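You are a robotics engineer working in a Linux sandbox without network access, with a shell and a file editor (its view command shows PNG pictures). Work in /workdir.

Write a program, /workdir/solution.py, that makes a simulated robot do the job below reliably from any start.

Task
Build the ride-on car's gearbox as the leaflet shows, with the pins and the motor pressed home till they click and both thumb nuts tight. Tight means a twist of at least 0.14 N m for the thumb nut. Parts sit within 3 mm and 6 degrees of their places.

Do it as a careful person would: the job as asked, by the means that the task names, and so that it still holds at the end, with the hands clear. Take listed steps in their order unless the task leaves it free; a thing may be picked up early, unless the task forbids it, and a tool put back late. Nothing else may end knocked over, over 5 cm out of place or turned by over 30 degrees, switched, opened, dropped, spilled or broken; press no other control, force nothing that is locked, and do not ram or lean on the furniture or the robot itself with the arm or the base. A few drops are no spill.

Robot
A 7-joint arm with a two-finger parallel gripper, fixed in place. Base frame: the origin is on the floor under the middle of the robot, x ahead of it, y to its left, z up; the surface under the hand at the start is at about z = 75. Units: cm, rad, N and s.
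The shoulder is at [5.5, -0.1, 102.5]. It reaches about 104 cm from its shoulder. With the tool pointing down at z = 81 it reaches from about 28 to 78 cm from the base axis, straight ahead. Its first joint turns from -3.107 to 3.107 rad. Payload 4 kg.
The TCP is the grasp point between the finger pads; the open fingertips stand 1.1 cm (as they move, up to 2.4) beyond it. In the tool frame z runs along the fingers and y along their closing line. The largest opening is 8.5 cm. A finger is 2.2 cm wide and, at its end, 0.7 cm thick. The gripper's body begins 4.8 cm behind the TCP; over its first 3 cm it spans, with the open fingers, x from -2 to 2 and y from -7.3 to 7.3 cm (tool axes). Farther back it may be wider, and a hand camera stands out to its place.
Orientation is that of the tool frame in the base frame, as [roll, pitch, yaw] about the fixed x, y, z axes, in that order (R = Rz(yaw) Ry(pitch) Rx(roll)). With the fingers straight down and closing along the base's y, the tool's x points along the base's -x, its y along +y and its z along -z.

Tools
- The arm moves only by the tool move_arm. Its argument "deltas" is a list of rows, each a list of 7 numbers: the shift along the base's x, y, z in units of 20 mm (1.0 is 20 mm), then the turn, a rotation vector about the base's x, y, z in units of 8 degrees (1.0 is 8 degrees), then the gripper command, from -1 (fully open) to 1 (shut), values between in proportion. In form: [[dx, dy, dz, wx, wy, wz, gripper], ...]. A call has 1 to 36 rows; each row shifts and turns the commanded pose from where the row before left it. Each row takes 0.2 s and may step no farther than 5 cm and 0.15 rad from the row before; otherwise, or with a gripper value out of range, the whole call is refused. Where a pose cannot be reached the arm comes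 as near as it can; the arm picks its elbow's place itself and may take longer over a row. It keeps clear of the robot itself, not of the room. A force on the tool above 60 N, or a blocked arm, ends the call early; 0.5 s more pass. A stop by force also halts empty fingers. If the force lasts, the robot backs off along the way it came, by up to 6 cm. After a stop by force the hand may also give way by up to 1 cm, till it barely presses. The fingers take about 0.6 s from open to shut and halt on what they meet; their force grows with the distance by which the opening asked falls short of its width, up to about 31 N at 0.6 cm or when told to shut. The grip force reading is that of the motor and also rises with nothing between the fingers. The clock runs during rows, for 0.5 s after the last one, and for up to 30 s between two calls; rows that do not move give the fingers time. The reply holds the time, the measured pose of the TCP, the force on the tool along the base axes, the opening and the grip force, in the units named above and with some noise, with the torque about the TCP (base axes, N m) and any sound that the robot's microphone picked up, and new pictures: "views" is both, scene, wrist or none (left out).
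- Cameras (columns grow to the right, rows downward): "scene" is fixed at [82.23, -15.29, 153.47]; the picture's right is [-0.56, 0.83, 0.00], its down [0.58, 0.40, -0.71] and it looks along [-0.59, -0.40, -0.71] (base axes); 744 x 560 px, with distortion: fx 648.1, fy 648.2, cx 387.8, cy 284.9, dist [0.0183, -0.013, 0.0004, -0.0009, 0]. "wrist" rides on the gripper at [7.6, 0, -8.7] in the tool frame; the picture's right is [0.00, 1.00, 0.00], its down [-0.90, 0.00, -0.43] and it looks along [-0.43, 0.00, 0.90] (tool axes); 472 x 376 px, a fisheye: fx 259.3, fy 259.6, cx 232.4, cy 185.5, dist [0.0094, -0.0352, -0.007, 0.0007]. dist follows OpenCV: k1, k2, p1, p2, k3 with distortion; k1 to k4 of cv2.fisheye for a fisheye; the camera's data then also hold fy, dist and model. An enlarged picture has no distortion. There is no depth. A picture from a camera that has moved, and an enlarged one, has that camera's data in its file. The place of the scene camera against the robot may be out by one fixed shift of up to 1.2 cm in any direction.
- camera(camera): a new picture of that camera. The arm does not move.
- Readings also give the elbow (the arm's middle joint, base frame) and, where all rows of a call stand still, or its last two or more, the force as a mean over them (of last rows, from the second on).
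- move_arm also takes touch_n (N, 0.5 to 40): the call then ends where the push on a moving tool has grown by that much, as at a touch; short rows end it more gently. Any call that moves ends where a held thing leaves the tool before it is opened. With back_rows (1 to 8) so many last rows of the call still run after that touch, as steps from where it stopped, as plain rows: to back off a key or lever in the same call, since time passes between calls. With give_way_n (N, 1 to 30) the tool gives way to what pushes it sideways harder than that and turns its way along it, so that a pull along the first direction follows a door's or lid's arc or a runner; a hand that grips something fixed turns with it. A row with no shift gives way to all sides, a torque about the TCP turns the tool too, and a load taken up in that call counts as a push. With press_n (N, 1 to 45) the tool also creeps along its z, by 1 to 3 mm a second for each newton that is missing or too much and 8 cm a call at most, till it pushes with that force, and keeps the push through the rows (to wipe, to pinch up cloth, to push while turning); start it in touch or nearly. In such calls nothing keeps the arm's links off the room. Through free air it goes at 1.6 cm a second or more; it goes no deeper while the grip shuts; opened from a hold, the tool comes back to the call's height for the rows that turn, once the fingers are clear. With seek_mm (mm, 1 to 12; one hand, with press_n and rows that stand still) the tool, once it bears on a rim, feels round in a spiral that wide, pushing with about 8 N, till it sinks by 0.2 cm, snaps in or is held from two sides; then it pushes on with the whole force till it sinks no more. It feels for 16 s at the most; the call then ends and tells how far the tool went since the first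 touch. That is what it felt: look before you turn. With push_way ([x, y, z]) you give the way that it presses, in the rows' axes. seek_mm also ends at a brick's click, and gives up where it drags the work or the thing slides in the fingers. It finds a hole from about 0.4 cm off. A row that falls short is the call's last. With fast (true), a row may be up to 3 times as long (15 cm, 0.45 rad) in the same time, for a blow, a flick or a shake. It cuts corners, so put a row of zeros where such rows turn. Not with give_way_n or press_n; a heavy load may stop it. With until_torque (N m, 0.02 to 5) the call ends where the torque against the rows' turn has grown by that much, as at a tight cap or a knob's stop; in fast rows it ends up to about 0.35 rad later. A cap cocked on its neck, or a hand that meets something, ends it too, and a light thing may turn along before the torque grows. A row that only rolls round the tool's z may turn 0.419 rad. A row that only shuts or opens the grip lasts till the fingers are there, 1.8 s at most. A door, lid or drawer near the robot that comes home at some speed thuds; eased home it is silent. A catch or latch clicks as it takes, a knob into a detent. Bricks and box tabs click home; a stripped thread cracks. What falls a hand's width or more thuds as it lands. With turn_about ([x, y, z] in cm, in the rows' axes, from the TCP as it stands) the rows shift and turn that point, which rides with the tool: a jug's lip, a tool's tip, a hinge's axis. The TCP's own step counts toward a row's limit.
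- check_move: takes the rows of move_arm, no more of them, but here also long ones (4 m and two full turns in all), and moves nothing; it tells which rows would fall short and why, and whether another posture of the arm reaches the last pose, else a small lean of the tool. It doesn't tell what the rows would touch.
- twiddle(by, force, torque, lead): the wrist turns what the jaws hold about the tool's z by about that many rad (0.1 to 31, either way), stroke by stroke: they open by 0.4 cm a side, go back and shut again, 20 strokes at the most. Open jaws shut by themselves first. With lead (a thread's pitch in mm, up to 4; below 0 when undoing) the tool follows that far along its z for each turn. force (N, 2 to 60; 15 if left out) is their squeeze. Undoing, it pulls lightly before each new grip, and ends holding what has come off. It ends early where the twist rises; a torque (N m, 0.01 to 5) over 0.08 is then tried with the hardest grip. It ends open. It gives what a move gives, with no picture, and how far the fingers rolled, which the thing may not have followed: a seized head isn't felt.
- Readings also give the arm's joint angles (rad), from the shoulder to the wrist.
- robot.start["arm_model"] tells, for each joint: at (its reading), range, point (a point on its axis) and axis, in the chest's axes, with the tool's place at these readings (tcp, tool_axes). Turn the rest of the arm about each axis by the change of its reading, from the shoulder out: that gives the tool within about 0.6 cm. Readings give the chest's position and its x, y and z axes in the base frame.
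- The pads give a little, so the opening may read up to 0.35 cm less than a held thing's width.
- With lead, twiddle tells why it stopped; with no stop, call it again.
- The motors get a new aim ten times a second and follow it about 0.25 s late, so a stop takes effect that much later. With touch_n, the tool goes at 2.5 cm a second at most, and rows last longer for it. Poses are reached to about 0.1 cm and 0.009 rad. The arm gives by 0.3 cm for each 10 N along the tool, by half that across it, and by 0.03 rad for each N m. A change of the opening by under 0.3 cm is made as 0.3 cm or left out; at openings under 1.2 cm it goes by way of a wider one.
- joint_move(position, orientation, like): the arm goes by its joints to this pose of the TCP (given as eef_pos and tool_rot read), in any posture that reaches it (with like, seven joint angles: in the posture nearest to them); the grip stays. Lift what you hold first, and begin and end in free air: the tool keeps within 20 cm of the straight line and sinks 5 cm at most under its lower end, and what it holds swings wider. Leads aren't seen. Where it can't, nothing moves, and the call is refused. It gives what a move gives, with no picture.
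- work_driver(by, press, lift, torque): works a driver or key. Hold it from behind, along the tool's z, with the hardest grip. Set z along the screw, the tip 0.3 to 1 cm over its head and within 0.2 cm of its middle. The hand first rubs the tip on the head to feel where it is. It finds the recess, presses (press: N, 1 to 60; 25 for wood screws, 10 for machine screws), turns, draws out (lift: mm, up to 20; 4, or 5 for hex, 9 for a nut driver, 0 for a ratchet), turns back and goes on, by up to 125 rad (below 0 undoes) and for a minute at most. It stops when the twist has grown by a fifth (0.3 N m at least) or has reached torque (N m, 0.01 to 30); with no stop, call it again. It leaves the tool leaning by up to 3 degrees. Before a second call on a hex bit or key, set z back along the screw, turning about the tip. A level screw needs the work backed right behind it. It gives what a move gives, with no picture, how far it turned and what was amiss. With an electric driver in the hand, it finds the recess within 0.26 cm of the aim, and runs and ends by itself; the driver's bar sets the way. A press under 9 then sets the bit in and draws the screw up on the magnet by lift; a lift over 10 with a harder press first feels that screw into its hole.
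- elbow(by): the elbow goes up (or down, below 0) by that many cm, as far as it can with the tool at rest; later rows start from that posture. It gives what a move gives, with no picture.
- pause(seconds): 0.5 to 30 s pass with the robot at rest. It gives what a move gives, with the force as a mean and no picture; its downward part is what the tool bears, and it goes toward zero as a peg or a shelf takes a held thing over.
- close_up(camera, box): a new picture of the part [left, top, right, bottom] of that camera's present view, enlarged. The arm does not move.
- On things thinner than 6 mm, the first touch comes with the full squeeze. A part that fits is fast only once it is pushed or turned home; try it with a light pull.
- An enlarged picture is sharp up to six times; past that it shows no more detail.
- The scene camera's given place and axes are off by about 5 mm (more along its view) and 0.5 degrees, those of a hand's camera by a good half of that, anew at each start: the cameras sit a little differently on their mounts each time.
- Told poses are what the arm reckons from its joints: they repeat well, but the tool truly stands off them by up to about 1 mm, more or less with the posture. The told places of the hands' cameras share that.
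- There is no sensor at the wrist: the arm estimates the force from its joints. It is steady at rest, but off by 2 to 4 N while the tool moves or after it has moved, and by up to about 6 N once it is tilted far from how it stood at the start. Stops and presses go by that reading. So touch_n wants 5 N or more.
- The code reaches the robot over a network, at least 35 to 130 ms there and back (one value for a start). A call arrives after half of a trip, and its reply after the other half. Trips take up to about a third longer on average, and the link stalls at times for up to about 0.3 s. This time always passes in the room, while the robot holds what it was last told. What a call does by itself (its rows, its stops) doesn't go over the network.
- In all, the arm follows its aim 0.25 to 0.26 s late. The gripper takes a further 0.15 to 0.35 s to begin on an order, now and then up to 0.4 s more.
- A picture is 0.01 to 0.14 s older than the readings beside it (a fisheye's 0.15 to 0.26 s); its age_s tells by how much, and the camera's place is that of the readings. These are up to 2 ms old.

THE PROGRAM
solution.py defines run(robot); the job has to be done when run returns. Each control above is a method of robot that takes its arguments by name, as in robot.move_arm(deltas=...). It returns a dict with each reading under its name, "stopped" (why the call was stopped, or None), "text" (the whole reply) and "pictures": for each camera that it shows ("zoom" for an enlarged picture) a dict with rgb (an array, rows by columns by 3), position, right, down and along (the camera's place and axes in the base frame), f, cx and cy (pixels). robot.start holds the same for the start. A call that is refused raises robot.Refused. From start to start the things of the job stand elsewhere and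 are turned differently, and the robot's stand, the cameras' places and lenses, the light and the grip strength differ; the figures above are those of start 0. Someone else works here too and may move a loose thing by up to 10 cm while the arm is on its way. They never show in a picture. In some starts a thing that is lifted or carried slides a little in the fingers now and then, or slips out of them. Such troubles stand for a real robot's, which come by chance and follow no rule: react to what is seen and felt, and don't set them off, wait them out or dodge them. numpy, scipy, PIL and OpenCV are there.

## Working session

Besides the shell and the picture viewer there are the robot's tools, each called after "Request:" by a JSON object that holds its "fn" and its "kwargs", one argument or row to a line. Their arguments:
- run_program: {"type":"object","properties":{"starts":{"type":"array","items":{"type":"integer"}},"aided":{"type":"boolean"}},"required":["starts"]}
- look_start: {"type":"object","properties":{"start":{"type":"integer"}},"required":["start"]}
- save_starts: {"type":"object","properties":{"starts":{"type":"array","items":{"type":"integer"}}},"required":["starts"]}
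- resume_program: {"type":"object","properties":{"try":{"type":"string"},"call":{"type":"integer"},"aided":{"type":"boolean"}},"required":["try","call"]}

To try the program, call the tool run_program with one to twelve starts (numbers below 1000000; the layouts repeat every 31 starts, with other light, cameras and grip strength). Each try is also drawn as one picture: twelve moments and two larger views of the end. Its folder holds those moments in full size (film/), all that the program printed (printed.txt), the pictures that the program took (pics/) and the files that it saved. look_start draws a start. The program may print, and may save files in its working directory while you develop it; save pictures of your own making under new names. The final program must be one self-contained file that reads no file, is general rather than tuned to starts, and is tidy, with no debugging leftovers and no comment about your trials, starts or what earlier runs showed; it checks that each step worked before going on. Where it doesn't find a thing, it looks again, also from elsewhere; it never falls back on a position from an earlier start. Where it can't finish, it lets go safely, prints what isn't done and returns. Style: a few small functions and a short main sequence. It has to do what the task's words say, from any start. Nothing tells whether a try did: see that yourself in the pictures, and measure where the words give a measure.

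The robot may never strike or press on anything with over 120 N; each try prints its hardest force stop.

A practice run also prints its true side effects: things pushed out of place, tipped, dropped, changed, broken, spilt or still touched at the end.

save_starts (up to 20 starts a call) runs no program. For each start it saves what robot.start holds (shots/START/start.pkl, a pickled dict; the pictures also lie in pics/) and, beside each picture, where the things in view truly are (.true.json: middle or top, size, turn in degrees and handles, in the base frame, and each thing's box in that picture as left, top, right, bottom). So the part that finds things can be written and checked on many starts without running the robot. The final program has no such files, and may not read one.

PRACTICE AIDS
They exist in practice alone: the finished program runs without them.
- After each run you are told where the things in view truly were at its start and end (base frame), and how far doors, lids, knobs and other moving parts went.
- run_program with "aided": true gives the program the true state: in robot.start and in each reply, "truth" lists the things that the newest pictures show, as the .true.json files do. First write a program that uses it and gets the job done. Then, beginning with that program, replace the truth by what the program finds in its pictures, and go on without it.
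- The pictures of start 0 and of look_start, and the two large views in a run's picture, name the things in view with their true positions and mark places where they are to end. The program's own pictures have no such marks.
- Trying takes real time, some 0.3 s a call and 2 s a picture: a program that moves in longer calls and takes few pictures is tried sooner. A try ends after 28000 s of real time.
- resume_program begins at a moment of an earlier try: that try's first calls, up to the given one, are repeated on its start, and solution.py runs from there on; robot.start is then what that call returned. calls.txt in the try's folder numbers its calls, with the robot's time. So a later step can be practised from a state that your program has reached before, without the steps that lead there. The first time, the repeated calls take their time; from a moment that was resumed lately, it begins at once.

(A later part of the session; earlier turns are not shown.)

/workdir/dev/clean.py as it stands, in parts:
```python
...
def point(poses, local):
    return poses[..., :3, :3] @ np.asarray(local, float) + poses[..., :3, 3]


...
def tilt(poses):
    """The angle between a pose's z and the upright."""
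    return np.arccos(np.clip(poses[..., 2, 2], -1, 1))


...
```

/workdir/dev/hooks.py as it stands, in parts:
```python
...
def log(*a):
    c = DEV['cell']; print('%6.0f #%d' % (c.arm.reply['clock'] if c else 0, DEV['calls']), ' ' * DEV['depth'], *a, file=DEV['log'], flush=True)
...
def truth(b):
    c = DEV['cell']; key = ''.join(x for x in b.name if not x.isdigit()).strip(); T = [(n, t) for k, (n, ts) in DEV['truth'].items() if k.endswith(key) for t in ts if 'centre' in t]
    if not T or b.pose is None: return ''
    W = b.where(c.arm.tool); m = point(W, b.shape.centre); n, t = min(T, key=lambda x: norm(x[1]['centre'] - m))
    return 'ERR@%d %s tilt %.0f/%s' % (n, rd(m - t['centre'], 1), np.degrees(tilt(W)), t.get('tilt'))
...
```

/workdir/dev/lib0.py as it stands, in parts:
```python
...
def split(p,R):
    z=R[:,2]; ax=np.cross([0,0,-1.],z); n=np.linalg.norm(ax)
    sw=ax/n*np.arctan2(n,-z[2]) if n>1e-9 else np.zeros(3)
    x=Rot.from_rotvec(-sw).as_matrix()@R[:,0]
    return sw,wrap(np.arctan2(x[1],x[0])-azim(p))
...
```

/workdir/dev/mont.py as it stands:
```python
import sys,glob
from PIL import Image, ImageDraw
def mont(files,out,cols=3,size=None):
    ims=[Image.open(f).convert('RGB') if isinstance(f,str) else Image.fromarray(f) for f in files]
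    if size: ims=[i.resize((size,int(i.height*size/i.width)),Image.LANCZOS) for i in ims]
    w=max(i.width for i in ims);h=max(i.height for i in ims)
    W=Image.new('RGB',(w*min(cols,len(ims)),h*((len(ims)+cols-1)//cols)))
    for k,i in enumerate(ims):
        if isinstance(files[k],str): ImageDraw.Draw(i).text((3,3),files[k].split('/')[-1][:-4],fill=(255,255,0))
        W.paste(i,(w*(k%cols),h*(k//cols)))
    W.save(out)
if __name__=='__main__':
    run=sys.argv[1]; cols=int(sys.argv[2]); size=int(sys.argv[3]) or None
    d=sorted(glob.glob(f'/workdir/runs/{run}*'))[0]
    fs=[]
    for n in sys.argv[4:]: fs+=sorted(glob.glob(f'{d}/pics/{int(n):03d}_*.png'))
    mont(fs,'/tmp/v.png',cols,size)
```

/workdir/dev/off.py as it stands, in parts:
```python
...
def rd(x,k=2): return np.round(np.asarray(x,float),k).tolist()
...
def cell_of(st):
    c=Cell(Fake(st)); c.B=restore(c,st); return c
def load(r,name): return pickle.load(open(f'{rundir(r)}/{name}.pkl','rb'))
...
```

```bash
cd /workdir; cat > dev/lg.sh <<'E'
#!/bin/bash
# lg.sh run 'regex' [from] [to] : filtered log
d=/workdir/runs/$1; [ -d "$d" ] || d=$(ls -d /workdir/runs/$1*| head -1)
sed -n "${3:-1},${4:-\$}p" $d/log.txt | grep -E "${2:-.}" | sed -E 's/^ +//; s/  +/ /g; s/, /,/g' | cut -c1-${W:-190}
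E
for s in 2 3 6 9; do echo "--- $s"; W=170 dev/lg.sh 019_start$s 'measure_case|choose_grasp|pick|=====|SETBACK|check|attempt|!|lower|gap|drag' | head -20; done; for s in 0 2 3 5 6 7 8 9 11 13 15 19; do tail -1 runs/019_start$s/log.txt | cut -c1-50; done
```

```text
--- 2
0 #1 ! out of reach,approached as far as the arm can: row 1
32 #12 measure_case True [61.8,-23.72,76.41] t0.0 y-135.0 he [0.538,-0.395,-0.122,-0.001,0.003,-0.002] 
92 #29 ===== pin 1
112 #35 choose_grasp pin 1 cost 0.12 lean 0 slant 0 w 0.5 at [-0.0,-0.0,5.89] twist 48 
128 #40 pick w 0.47 hand [-0.03,-0.0,5.88] ax [0.0,0.0,-1.0] 
136 #46 measure_gap hand [-1.22,-0.06,5.67] ax [-0.004,0.015,-1.0] ERR@46 [-1.1,0.6,0.2] tilt 1/0 
146 #56 lower 0.34 of 0.30 off [-0.04,0.05] lag 0.04 F [-1.6,1.3,-1.4] 
150 #59 lower 0.78 of 1.20 off [0.19,-0.08] lag 1.11 F [-1.5,1.4,15.3] 
155 #64 check [-4.72,-0.01,0.44] t0.9 y10.6 left 0.14 off [0.01,0.03] ERR@64 [-0.9,0.5,0.2] tilt 1/0 
174 #80 check SETBACK it does not stand in its seat
174 #80 attempt SETBACK it does not stand in its seat
225 #100 choose_grasp SETBACK the hand cannot get at it
225 #100 pick SETBACK the hand cannot get at it
225 #100 attempt SETBACK the hand cannot get at it
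255 #109 choose_grasp SETBACK the hand cannot get at it
255 #109 pick SETBACK the hand cannot get at it
255 #109 attempt SETBACK the hand cannot get at it
291 #120 choose_grasp pin 1 cost 1.05 lean 0 slant 0 w 0.5 at [0.0,0.0,5.89] twist -38 (4s)
302 #122 pick SETBACK it is no longer there
302 #122 attempt SETBACK it is no longer there
--- 3
0 #1 ! out of reach,approached as far as the arm can: row 1
33 #12 measure_case True [65.36,-20.22,76.39] t0.0 y-134.7 he [0.056,-0.163,-0.52,-0.005,0.0,0.002] 
97 #28 ===== pin 1
117 #34 choose_grasp pin 1 cost 0.19 lean 0 slant 0 w 0.5 at [-0.0,-0.0,5.89] twist 47 
132 #39 pick w 0.48 hand [0.05,-0.0,5.92] ax [0.0,0.0,-1.0] 
140 #45 measure_gap hand [-0.45,0.05,5.08] ax [-0.187,0.003,-0.982] ERR@45 [-0.6,0.5,0.9] tilt 2/9 
148 #52 lower -0.79 of 0.30 off [0.2,-0.16] lag 0.97 F [-0.3,-0.5,12.0] 
150 #55 dragging True 
156 #59 lower -0.82 of 1.20 off [0.11,-0.07] lag 1.13 F [-0.1,-1.3,14.9] 
160 #64 check SETBACK it does not stand in its seat
160 #64 attempt SETBACK it does not stand in its seat
164 #67 ! out of reach,approached as far as the arm can: row 3 (row 3: joint 4 at its end (1 is at the shoulder); short by 0.9 cm and 0.0 rad)
172 #71 ! out of reach,approached as far as the arm can: row 1 (row 1: joint 4 at its end (1 is at the shoulder); short by 0.5 cm and 0.017 rad)
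190 #78 choose_grasp pin 1 cost 0.58 lean 6 slant 12 w 0.5 at [-0.08,-0.14,5.93] twist 6 
199 #80 pick SETBACK it is no longer there
199 #80 attempt SETBACK it is no longer there
219 #90 choose_grasp pin 1 cost 0.77 lean 6 slant 13 w 0.5 at [-0.04,-0.16,5.93] twist 21 
228 #92 pick SETBACK it is no longer there
228 #92 attempt SETBACK it is no longer there
247 #101 choose_grasp pin 1 cost 0.83 lean 6 slant 10 w 0.5 at [-0.12,-0.12,5.93] twist -13 (3s)
--- 6
0 #1 ! out of reach,approached as far as the arm can: row 1
35 #12 measure_case True [65.37,-27.25,76.42] t0.0 y-135.1 he [0.011,0.026,0.297,0.004,0.004,0.002] 
98 #28 ===== pin 1
119 #34 choose_grasp pin 1 cost 0.48 lean 6 slant 6 w 0.5 at [0.12,0.12,5.93] twist 52 
134 #39 pick w 0.49 hand [-0.48,-0.0,5.97] ax [0.105,0.0,-0.995] 
141 #45 measure_gap hand [-0.61,-0.03,5.99] ax [0.111,-0.011,-0.994] ERR@45 [-0.1,0.1,-0.0] tilt 13/15 
153 #54 lower 0.15 of 0.30 off [0.07,0.0] lag 0.93 F [-2.3,2.4,12.0] 
156 #57 dragging True 
161 #61 lower 0.19 of 1.20 off [0.19,-0.09] lag 1.14 F [-2.9,0.8,13.9] 
166 #66 check SETBACK it does not stand in its seat
166 #66 attempt SETBACK it does not stand in its seat
186 #75 choose_grasp pin 1 cost 0.45 lean 6 slant 6 w 0.5 at [0.14,0.08,5.93] twist 46 
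203 #80 pick w 0.49 hand [-0.48,-0.0,5.94] ax [0.105,0.0,-0.995] 
211 #87 measure_gap hand [-3.09,-0.03,4.91] ax [0.402,0.003,-0.915] ERR@87 [-1.4,0.9,0.6] tilt 1/4 
216 #93 ! heard: snap
217 #93 lower -0.72 of 0.30 off [0.1,-0.07] lag 0.28 F [1.3,-2.6,12.6] CLICK 
217 #93 lower -0.72 of 1.20 off [0.1,-0.07] lag 0.28 F [1.3,-2.6,12.6] CLICK 
222 #98 check SETBACK it does not stand in its seat
222 #98 attempt SETBACK it does not stand in its seat
246 #110 choose_grasp pin 1 cost 0.63 lean 6 slant 6 w 0.5 at [0.14,0.08,5.93] twist 47 
--- 9
0 #1 ! out of reach,approached as far as the arm can: row 1
38 #13 measure_case True [61.76,-23.82,76.41] t0.0 y-135.1 he [-0.339,0.186,0.525,-0.004,-0.003,-0.001] 
99 #30 ===== pin 1
120 #37 choose_grasp pin 1 cost 0.13 lean 0 slant 0 w 0.5 at [0.0,-0.0,5.89] twist 36 
134 #42 pick w 0.48 hand [-0.03,-0.0,5.92] ax [0.0,0.0,-1.0] 
142 #48 measure_gap hand [-0.02,0.02,5.93] ax [-0.002,-0.001,-1.0] ERR@48 [-0.0,-0.0,-0.1] tilt 0/0 
152 #56 lower 0.57 of 0.30 off [0.07,0.01] lag 0.54 F [0.1,0.0,8.0] 
152 #57 ! heard: snap
153 #57 lower 0.99 of 1.20 off [0.06,-0.01] lag 0.69 F [0.0,1.3,10.2] CLICK 
158 #62 check [-4.7,-0.01,0.23] t0.5 y91.1 left -0.07 off [-0.0,0.01] ERR@62 [-0.0,-0.1,-0.1] tilt 0/1 
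158 #62 attempt pin 1 HOME 
158 #62 ===== pin 2
173 #68 choose_grasp pin 2 cost 0.16 lean 0 slant 0 w 0.5 at [-0.0,-0.0,5.89] twist 47 
187 #73 pick w 0.48 hand [-0.05,-0.0,5.87] ax [0.0,0.0,-1.0] 
198 #79 measure_gap hand [-0.95,0.04,6.0] ax [-0.007,-0.007,-1.0] ERR@79 [-0.1,0.9,-0.2] tilt 1/1 
206 #85 lower 0.38 of 0.30 off [-0.06,0.05] lag 0.02 F [1.3,-1.0,1.4] 
214 #92 lower 1.04 of 1.20 off [0.11,-0.02] lag 1.11 F [-1.9,1.6,16.4] 
219 #97 check SETBACK it does not stand in its seat
219 #97 attempt SETBACK it does not stand in its seat
236 #106 choose_grasp SETBACK the hand cannot get at it
   597 #237  end, real 1009 s TODO ['pin 3', 'pin 
   528 #189  end, real 928 s TODO ['pin 1', 'pin 2
   548 #295  end, real 1153 s TODO ['pin 1', 'pin 
   660 #243  end, real 1223 s TODO ['pin 3', 'pin 
  1056 #734  end, real 2144 s TODO ['pin 1', 'pin 
  4572 #1650  end, real 6057 s TODO ['thumb nut 2'
   862 #604  end, real 1916 s TODO ['pin 2', 'pin 
   578 #199  end, real 1065 s TODO ['pin 2', 'pin 
   657 #243  end, real 1146 s TODO ['pin 2', 'pin 
  2154 #1015  end, real 3854 s TODO []
   638 #428  end, real 1450 s TODO ['pin 1', 'pin 
   456 #150  end, real 918 s TODO ['pin 1', 'pin 2
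```

```bash
cd /workdir; cat dev/off.py; W=200 dev/lg.sh 019_start2 . 1 200 | awk '/#40 /,/#64 /'; echo; W=200 dev/lg.sh 019_start9 . | awk '/#73 /,/#97 /'
```

```text
"offline helpers"
import sys,glob,pickle,os,time,numpy as np,cv2
os.system('cat /workdir/dev/src/*.py > /workdir/dev/clean.py')
sys.path[:0]=['/workdir/dev','/workdir']
from clean import *
import clean
from mont import mont
_h=open('/workdir/dev/hooks.py').read(); exec(_h[_h.index('def state'):_h.index('def save')])
def rd(x,k=2): return np.round(np.asarray(x,float),k).tolist()
def rundir(r): return sorted(glob.glob(f'/workdir/runs/{r}'+('' if 'start' in r else '*')))[0]
class Fake:
    def __init__(s,st): s.start={**st['reply'],'pictures':st['lenses']}
def cell_of(st):
    c=Cell(Fake(st)); c.B=restore(c,st); return c
def load(r,name): return pickle.load(open(f'{rundir(r)}/{name}.pkl','rb'))
def view(r,i,c):
    d=load(r,'v%04d'%i); p=d['picture']; p['rgb']=cv2.imdecode(p['rgb'],1); v=View(p,c.arm.cameras[d['name']],d['tool'],d['width']); v.id=i; return v
def draw(v,bodies,world,crop=None):
    im=v.picture['rgb'].copy()
    for b,col in zip(bodies,[(255,0,255),(0,255,255),(255,255,0)]*9):
        if b.pose is None: continue
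        T=b.where(v.tool); l,n=v.edges(b.shape,T,[w for w in world if w is not b])
        for p in v.project(apply(T,l))[0] if len(l) else []: cv2.circle(im,tuple(np.round(p*16).astype(int)),11,col,-1,cv2.LINE_AA,4)
    if crop:
        (u,),(s,)=v.project(point(bodies[0].where(v.tool),bodies[0].shape.centre)); h=int(crop/s); im=cv2.getRectSubPix(im,(2*h,2*h),tuple(map(float,u))); im=cv2.resize(im,(472,472))
    h,w=im.shape[:2]
    return im if w==472 else cv2.resize(im[:,(w-h)//2:(w+h)//2],(472,472),interpolation=cv2.INTER_AREA)
def show(r,n,when='after',crop=None):
    f=load(r,'f%03d'%n); c=cell_of(f[when]); bs=[c.B[k] for k in (f['spreads'] if f['kind']=='fit' else [f['body']]) if k in c.B]
    return [draw(view(r,i,c),bs,c.world,crop) for i in f['views']]
if __name__=='__main__':
    ims=[]; 
    for a in sys.argv[3:]:
        if 'start' in a: r=a
        else: ims+=show(r,int(a))
    mont(ims,'/tmp/v.png',int(sys.argv[1]),int(sys.argv[2]) or None)
128 #40 pick w 0.47 hand [-0.03,-0.0,5.88] ax [0.0,0.0,-1.0] 
133 #42 fit27 [42] case d[0.01,0.0,0.0] r0.0 a[0.63]
133 #43 fit28 [43] pin 1 d[0.04,-0.05,-0.02] r0.1 a[1.02]
133 #43 search29 pin 1 [43] score 1.37 hand [-1.26,-0.06,5.67] ax [-0.005,0.005,-1.0] 0.1s
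136 #46 fit30 [46] case d[-0.0,0.0,-0.0] r0.0 a[1.26] | scene d[-0.02,-0.02,0.0] r0.0
136 #46 fit31 [45,46] pin 1 d[0.01,-0.0,-0.02] r0.6 a[1.14,0.06]
136 #46 search32 pin 1 [45,46] score 0.40 hand [-0.25,-0.04,4.54] ax [-0.073,0.015,-0.997] 0.4s
136 #46 fit33 [42,45,46] pin 1 d[0.03,-0.0,0.01] r0.3 a[0.0,1.12,0.05] | case d[0.0,0.0,0.01] r0.0 a[0.61,0.45,1.26] | scene d[-0.0,-0.0,0.0] r0.0
136 #46 measure_gap hand [-1.22,-0.06,5.67] ax [-0.004,0.015,-1.0] ERR@46 [-1.1,0.6,0.2] tilt 1/0 
146 #56 lower 0.34 of 0.30 off [-0.04,0.05] lag 0.04 F [-1.6,1.3,-1.4] 
150 #59 lower 0.78 of 1.20 off [0.19,-0.08] lag 1.11 F [-1.5,1.4,15.3] 
155 #64 fit34 [64] case d[-0.0,-0.0,-0.0] r0.0 a[1.31] | scene d[-0.04,0.01,-0.0] r0.0

187 #73 pick w 0.48 hand [-0.05,-0.0,5.87] ax [0.0,0.0,-1.0] 
195 #75 fit42 [75] case d[0.01,-0.04,-0.0] r0.0 a[0.62]
195 #76 fit43 [76] pin 2 d[0.06,-0.01,0.02] r0.2 a[0.89]
195 #76 search44 pin 2 [76] score 1.21 hand [-1.19,0.02,5.94] ax [0.014,-0.002,-1.0] 0.2s
198 #79 fit45 [79] case d[-0.0,0.0,0.0] r0.0 a[1.08] | scene d[-0.01,-0.01,0.01] r0.0
198 #79 fit46 [78,79] pin 2 d[0.21,0.01,0.02] r1.1 a[1.07,0.23]
198 #79 search47 pin 2 [78,79] score 0.55 hand [-0.17,-0.04,4.8] ax [-0.046,-0.005,-0.999] 0.8s
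198 #79 fit48 [75,78,79] pin 2 d[0.03,0.01,0.04] r0.1 a[0.0,1.12,0.25] | case d[-0.0,0.01,0.01] r0.0 a[0.62,0.45,1.08] | scene d[0.0,-0.0,0.0] r0.0
198 #79 measure_gap hand [-0.95,0.04,6.0] ax [-0.007,-0.007,-1.0] ERR@79 [-0.1,0.9,-0.2] tilt 1/1 
206 #85 lower 0.38 of 0.30 off [-0.06,0.05] lag 0.02 F [1.3,-1.0,1.4] 
214 #92 lower 1.04 of 1.20 off [0.11,-0.02] lag 1.11 F [-1.9,1.6,16.4] 
219 #97 fit49 [97] case d[0.0,-0.0,0.0] r0.0 a[1.27] | scene d[0.06,0.02,0.0] r0.0
```

```bash
cd /workdir; python3 dev/off.py 4 400 019_start2 28 29 33 019_start9 43 44 48 2>&1 | tail -3
```

```text
(no output)
```

View /tmp/v.png

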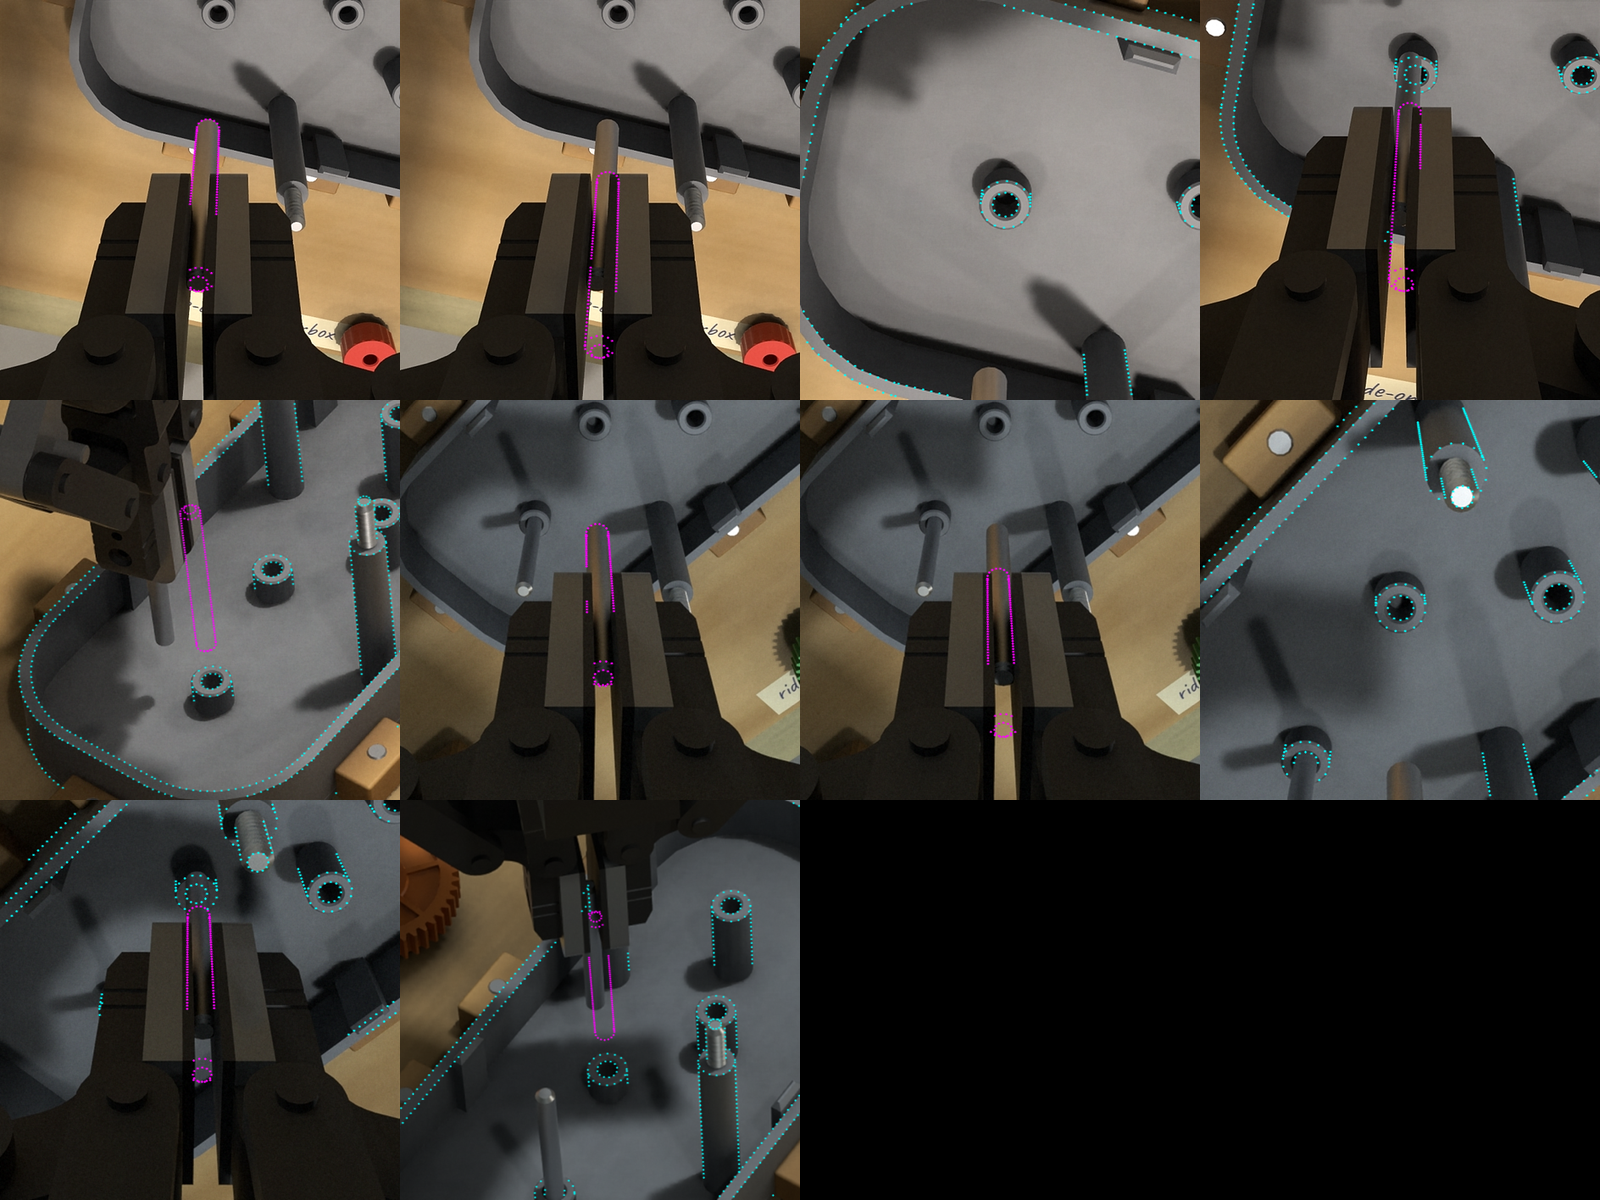

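```bash
cd /workdir; cat > dev/a_hold.py <<'E'
from off import *
import re,ast
run=sys.argv[1]
for d in sorted(glob.glob(f'/workdir/runs/{run}_start*'),key=lambda d:int(d.split('start')[1])):
    r=os.path.basename(d); T={}
    for l in open(d+'/truth.txt'):
        n,x=l.split(' ',1); T[int(n)]=ast.literal_eval(x)
    last=None; out=[]
    for fn in sorted(glob.glob(d+'/f*.pkl'),key=lambda f:int(os.path.basename(f)[1:-4])):
        f=pickle.load(open(fn,'rb'))
        if f['kind']!='fit': continue
        held=[(k,p) for k,(p,h) in f['before']['bodies'].items() if h]
        if not held or held[0][0] not in f['spreads'] or len(f['spreads'])>1: continue
        k,p=held[0]; i=f['views'][0]; v=load(r,'v%04d'%i); tool=v['tool']
        c=cell_of(f['before']); b=c.B[k]; key=''.join(x for x in k if not x.isdigit()).strip()
        cand=[t for n in (i,i+1) for t in T.get(n,[]) if t[0].endswith(key) and t[1]]
        if not cand: out.append(f'{k}@{i} none'); continue
        m=point(tool@p,b.shape.centre); t=min(cand,key=lambda t:norm(t[1]-m))
        out.append(f"{k}@{i} true{rd(point(inv(tool),t[1]),1)} t{t[2]} est{rd(point(p,b.shape.centre),1)} t{np.degrees(tilt(tool@p)):.0f} tool{180-np.degrees(tilt(tool)):.0f}".replace(', ',','))
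    print(r); print('  '+'\n  '.join(out[:int(sys.argv[2])]))
E
cd dev; python3 a_hold.py 019 8
```

```text
019_start0
  pin 1@41 true[0.0,-0.0,3.2] t0 est[-0.0,-0.0,3.3] t0 tool0
  pin 1@43 true[-0.0,0.0,3.3] t8 est[-1.4,0.0,3.9] t0 tool8
  pin 2@92 true[0.1,0.0,3.3] t0 est[0.1,-0.0,3.3] t0 tool0
  pin 2@94 true[0.1,0.1,3.3] t1 est[0.1,0.1,3.3] t0 tool1
019_start2
  pin 1@43 true[-0.0,0.0,3.2] t0 est[-0.0,-0.0,3.3] t0 tool0
  pin 1@45 true[-0.0,-0.1,3.2] t0 est[-1.3,-0.0,3.1] t0 tool1
019_start3
  pin 1@42 true[0.1,-0.0,3.3] t0 est[0.1,-0.0,3.3] t0 tool0
  pin 1@44 true[0.0,-0.0,3.3] t9 est[-1.0,0.0,2.5] t0 tool9
  pin 1@146 true[-0.5,-0.1,3.0] t0 est[-0.6,-0.0,3.2] t0 tool18
  pin 1@148 true[-0.5,-0.0,2.9] t1 est[-0.7,0.0,3.2] t0 tool18
  pin 1@162 true[-0.5,-0.0,2.9] t2 est[-0.7,-0.0,3.3] t0 tool17
  pin 1@176 true[-0.5,-0.0,2.9] t1 est[-0.8,0.0,3.4] t0 tool19
  pin 1@191 true[-0.5,-0.0,2.9] t1 est[-0.7,0.0,3.1] t0 tool19
  pin 1@207 true[-0.5,0.0,2.9] t0 est[-0.6,0.0,3.1] t0 tool20
019_start5
  pin 1@57 true[-0.0,0.2,3.2] t0 est[-0.1,-0.0,3.2] t0 tool0
  pin 1@59 true[-0.0,0.1,3.1] t20 est[-1.8,0.1,3.4] t0 tool20
  pin 2@92 true[0.0,0.2,3.4] t0 est[0.1,-0.0,3.4] t0 tool0
  pin 2@94 true[0.1,0.1,3.3] t0 est[-0.0,0.0,3.3] t0 tool0
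  pin 3@125 true[0.1,0.2,3.2] t1 est[0.0,-0.0,3.3] t0 tool0
  pin 3@127 true[0.1,0.1,3.3] t24 est[-1.8,0.0,3.7] t0 tool24
019_start6
  pin 1@42 true[-0.2,-0.0,3.3] t0 est[-0.2,-0.0,3.4] t0 tool6
  pin 1@44 true[-0.2,0.0,3.3] t15 est[-1.1,-0.0,2.9] t0 tool7
  pin 1@83 true[-0.4,0.1,3.9] t0 est[-0.2,-0.0,3.4] t0 tool6
  pin 1@86 true[-0.8,0.0,3.7] t4 est[-1.9,-0.0,2.5] t1 tool25
  pin 1@118 true[-0.2,-0.0,3.7] t0 est[-0.2,-0.0,3.3] t0 tool6
  pin 1@120 true[-0.7,0.0,3.6] t12 est[-2.1,-0.1,3.2] t0 tool34
  pin 1@151 true[-0.2,-0.0,3.9] t1 est[-0.1,-0.0,3.3] t0 tool6
  pin 1@154 true[-0.5,0.1,3.8] t3 est[-1.8,-0.1,2.5] t0 tool23
019_start7
  pin 1@42 true[-0.0,0.0,3.3] t0 est[-0.1,-0.0,3.3] t0 tool0
  pin 1@44 true[-0.1,0.0,3.3] t25 est[-1.9,0.1,3.3] t0 tool25
  pin 2@94 true[0.1,0.0,3.3] t0 est[-0.0,-0.0,3.3] t0 tool0
  pin 2@96 true[0.0,0.1,3.3] t21 est[-1.8,0.0,3.6] t0 tool21
  pin 3@126 true[-0.0,0.1,3.3] t1 est[-0.0,-0.0,3.3] t0 tool0
  pin 3@128 true[-0.1,0.0,3.2] t25 est[-1.8,0.1,3.9] t0 tool25
  pin 4@164 true[-0.1,0.0,3.2] t0 est[-0.1,-0.0,3.3] t0 tool0
  pin 4@166 true[-0.1,0.1,3.3] t20 est[-1.8,0.0,3.3] t0 tool20
019_start8
  pin 1@44 true[0.0,0.0,3.2] t0 est[-0.0,-0.0,3.3] t0 tool0
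  pin 1@46 true[-0.0,0.0,3.2] t9 est[-1.0,0.0,2.7] t0 tool9
  pin 1@84 true[-0.1,-0.0,2.8] t1 est[-0.1,-0.0,3.3] t0 tool0
  pin 1@86 true[-0.0,-0.0,2.9] t19 est[-1.9,0.0,3.1] t0 tool20
  pin 1@119 true[-0.1,0.0,2.7] t0 est[-0.0,-0.0,3.3] t0 tool0
  pin 1@121 true[-0.1,0.0,2.6] t21 est[-1.9,0.0,2.9] t0 tool21
  pin 1@137 true[-0.1,0.1,2.7] t20 est[-1.9,0.0,3.0] t0 tool21
  pin 1@154 true[-0.1,0.0,2.7] t20 est[-2.0,0.0,3.0] t0 tool20
019_start9
  pin 1@45 true[0.0,-0.0,3.3] t0 est[-0.0,-0.0,3.3] t0 tool0
  pin 1@47 true[-0.0,-0.0,3.3] t0 est[0.0,0.0,3.3] t0 tool0
  pin 2@76 true[-0.0,-0.0,3.2] t0 est[-0.1,-0.0,3.3] t0 tool0
  pin 2@78 true[-0.0,-0.1,3.2] t1 est[-1.1,0.0,3.3] t0 tool1
019_start11
  pin 1@55 true[0.0,0.0,3.4] t0 est[-0.0,-0.0,3.3] t0 tool0
  pin 1@57 true[0.1,-0.0,3.3] t0 est[-0.0,0.0,3.3] t0 tool0
  pin 2@91 true[0.0,-0.0,3.3] t0 est[0.0,-0.0,3.3] t0 tool0
  pin 2@93 true[0.1,-0.0,3.3] t28 est[-1.8,0.1,2.1] t0 tool28
019_start13
  pin 1@46 true[-0.1,0.0,3.4] t0 est[-0.1,-0.0,3.3] t0 tool0
  pin 1@48 true[-0.1,0.0,3.4] t0 est[-0.0,-0.0,3.3] t0 tool1
  pin 2@85 true[-0.1,0.0,3.3] t0 est[0.1,-0.0,3.2] t0 tool0
  pin 2@87 true[-0.1,-0.1,3.3] t0 est[0.0,0.0,3.2] t0 tool0
  pin 3@118 true[-0.0,0.0,3.4] t0 est[0.1,-0.0,3.3] t0 tool0
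  pin 3@120 true[-0.1,0.1,3.4] t1 est[0.0,-0.1,3.3] t0 tool1
  pin 4@163 true[-0.3,-0.0,3.4] t0 est[-0.2,-0.0,3.4] t0 tool6
  pin 4@165 true[-0.3,0.0,3.4] t1 est[-0.2,-0.0,3.4] t0 tool6
019_start15
  pin 1@41 true[-0.1,0.0,3.3] t0 est[-0.1,-0.0,3.4] t0 tool0
  pin 1@43 true[-0.1,0.1,3.3] t8 est[-1.1,0.0,3.2] t0 tool8
  pin 1@80 true[-0.0,0.1,2.5] t1 est[-0.1,-0.0,3.2] t0 tool0
  pin 1@82 true[-0.1,0.1,2.5] t8 est[-1.6,0.0,2.8] t0 tool8
  pin 1@93 true[-0.0,0.0,2.6] t9 est[-1.5,-0.0,2.7] t0 tool10
  pin 1@108 true[-0.1,0.1,2.6] t8 est[-1.5,0.0,2.8] t0 tool9
  pin 1@122 true[-0.1,0.0,2.5] t7 est[-1.5,-0.0,2.9] t0 tool8
  pin 1@136 true[-0.1,0.0,2.6] t4 est[-1.4,0.0,3.0] t0 tool5
019_start19
  
```

```bash
cd /workdir; for s in 0 11; do n=$(grep -n -m1 'left the tool' runs/019_start$s/raw.txt | cut -d: -f1); sed -n "$((n-8)),$((n+3))p" runs/019_start$s/raw.txt | cut -c1-260; echo; done; W=170 dev/lg.sh 019_start0 'choose_grasp|pick|=====|SETBACK|inspect|!' | awk '/== pin 3/,0' | head -24
```

```text
   254 #118 move_arm 12 [54.17, -49.16, 86.35] F [-0.1, 1.8, 2.0] w 1.8 q [-0.9, 1.0, -0.3, 0.8, 0.2, 1.3, 0.6] []
       dev [-0.05, 0.03, 0.03] [0.1, 0.2, 0.0]
   258 #120 move_arm 15 [54.62, -49.25, 82.34] F [-0.4, 0.3, 0.5] w 1.8 q [-0.9, 1.1, -0.3, 0.8, 0.2, 1.2, 0.6] []
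       dev [0.01, 0.07, -0.0] [0.0, 0.2, 0.0]
   260 #121 move_arm 3 [54.62, -49.25, 82.36] F [-0.3, 0.2, 0.7] w 0.49 q [-0.9, 1.1, -0.3, 0.8, 0.2, 1.2, 0.6] []
       dev [0.01, 0.07, 0.02] [0.0, 0.2, 0.0]
   261 #122 move_arm 6 [54.6, -49.32, 85.38] F [0.9, 2.0, 0.0] w 0.49 q [-0.9, 1.1, -0.3, 0.8, 0.2, 1.3, 0.6] []
       dev [-0.01, 0.0, 0.04] [0.0, 0.2, 0.0]
   265 #123 move_arm 30 [44.0, -51.53, 90.63] F [0.2, -1.6, 1.7] w 0.0 q [-1.0, 0.9, -0.2, 1.0, 0.1, 1.3, -0.1] ['heard: thud', 'stopped in row 14: the held thing left the tool; the commanded pose is now the measured one']
   266 #124 move_arm 1 [44.01, -51.53, 90.63] F [0.2, -1.8, 2.1] w 0.0 q [-1.0, 0.9, -0.2, 1.0, 0.1, 1.3, -0.1] []
       dev [0.01, 0.0, 0.0] [-0.0, 0.0, 0.1]
   267 #125 move_arm 3 [44.01, -51.53, 90.63] F [0.3, -1.8, 2.1] w 0.79 q [-1.0, 0.9, -0.2, 1.0, 0.1, 1.3, -0.1] []

   120 #32 move_arm 13 [40.37, -41.74, 89.92] F [-0.2, 1.1, -0.3] w 8.51 q [-0.8, 0.5, 0.2, 1.9, -0.5, 0.5, 0.6] []
       dev [-0.05, 0.06, 0.05] [0.1, -0.3, -0.2]
   128 #34 move_arm 14 [52.95, -39.22, 86.31] F [-1.2, -0.8, 0.0] w 1.78 q [-0.6, 0.9, 0.2, 1.1, -0.2, 1.2, 0.8] []
       dev [-0.01, 0.05, 0.04] [-0.0, -0.1, 0.0]
   132 #36 move_arm 15 [52.99, -39.22, 82.3] F [0.8, -2.3, 0.9] w 1.78 q [-0.6, 0.9, 0.2, 1.1, -0.2, 1.1, 0.8] []
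       dev [0.03, 0.1, 0.03] [-0.0, -0.1, 0.0]
   134 #37 move_arm 3 [52.98, -39.23, 82.3] F [0.8, -2.2, 1.0] w 0.48 q [-0.6, 0.9, 0.2, 1.1, -0.2, 1.1, 0.8] []
       dev [0.02, 0.09, 0.03] [-0.0, -0.1, 0.0]
   135 #38 move_arm 6 [52.94, -39.21, 85.3] F [0.7, -0.5, -1.1] w 0.0 q [-0.6, 0.9, 0.2, 1.1, -0.1, 1.2, 0.8] ['stopped in row 6: the held thing left the tool; the commanded pose is now the measured one']
   136 #39 move_arm 1 [52.95, -39.21, 85.29] F [0.8, -0.7, -1.1] w 0.0 q [-0.6, 0.9, 0.2, 1.1, -0.1, 1.2, 0.8] []
       dev [0.01, 0.0, -0.01] [-0.0, 0.0, 0.1]
   138 #40 move_arm 3 [52.95, -39.21, 85.29] F [0.9, -0.6, -1.1] w 0.81 q [-0.6, 0.9, 0.2, 1.1, -0.1, 1.2, 0.8] []

227 #109 ===== pin 3
247 #117 inspect True pin 3 [-22.97,-6.21,-0.01] t0.0 y-36.2 ERR@117 [-0.0,0.0,0.0] tilt 0/0 
247 #117 choose_grasp pin 3 cost 0.57 lean 6 slant 6 w 0.5 at [0.16,-0.04,5.93] twist 38 
261 #122 pick w 0.49 hand [-0.45,-0.0,5.93] ax [0.105,0.0,-0.995] 
261 #123 ! heard: thud
261 #123 ! stopped in row 14: the held thing left the tool; the commanded pose is now the measured one
265 #123 attempt SETBACK it slipped out of the fingers
282 #132 inspect True pin 3 [-9.74,-3.83,-1.69] t40.6 y-165.6 ERR@132 [-0.1,-0.0,0.1] tilt 41/90 
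282 #132 choose_grasp pin 3 cost 1.51 lean 18 slant 24 w 0.5 at [-0.47,0.13,5.86] twist 40 (7s)
298 #136 pick SETBACK the fingers missed it
298 #136 attempt SETBACK the fingers missed it
318 #145 inspect True pin 3 [-9.59,-3.7,-1.27] t51.2 y-158.9 ERR@145 [0.0,0.1,0.2] tilt 51/90 
318 #145 choose_grasp pin 3 cost 2.53 lean 24 slant 28 w 0.5 at [-0.64,0.17,5.85] twist -125 (7s)
339 #149 pick SETBACK the fingers missed it
339 #149 attempt SETBACK the fingers missed it
366 #159 inspect True pin 3 [-9.88,-3.82,-1.6] t49.3 y-157.3 ERR@159 [0.2,0.1,-0.1] tilt 49/90 
366 #159 choose_grasp pin 3 cost 2.56 lean 12 slant 38 w 0.5 at [-0.9,0.24,5.83] twist 49 (11s)
380 #161 pick SETBACK it is no longer there
380 #161 attempt SETBACK it is no longer there
400 #170 inspect True pin 3 [-9.76,-3.88,-1.5] t48.1 y-158.3 ERR@170 [0.1,0.1,0.1] tilt 48/90 
400 #170 choose_grasp pin 3 cost 2.36 lean 18 slant 30 w 0.5 at [-0.47,-0.13,5.86] twist 64 (6s)
413 #172 pick SETBACK it is no longer there
413 #172 attempt SETBACK it is no longer there
433 #181 inspect True pin 3 [-9.86,-3.84,-1.63] t46.9 y-157.4 ERR@181 [0.1,0.1,-0.0] tilt 47/90 
```

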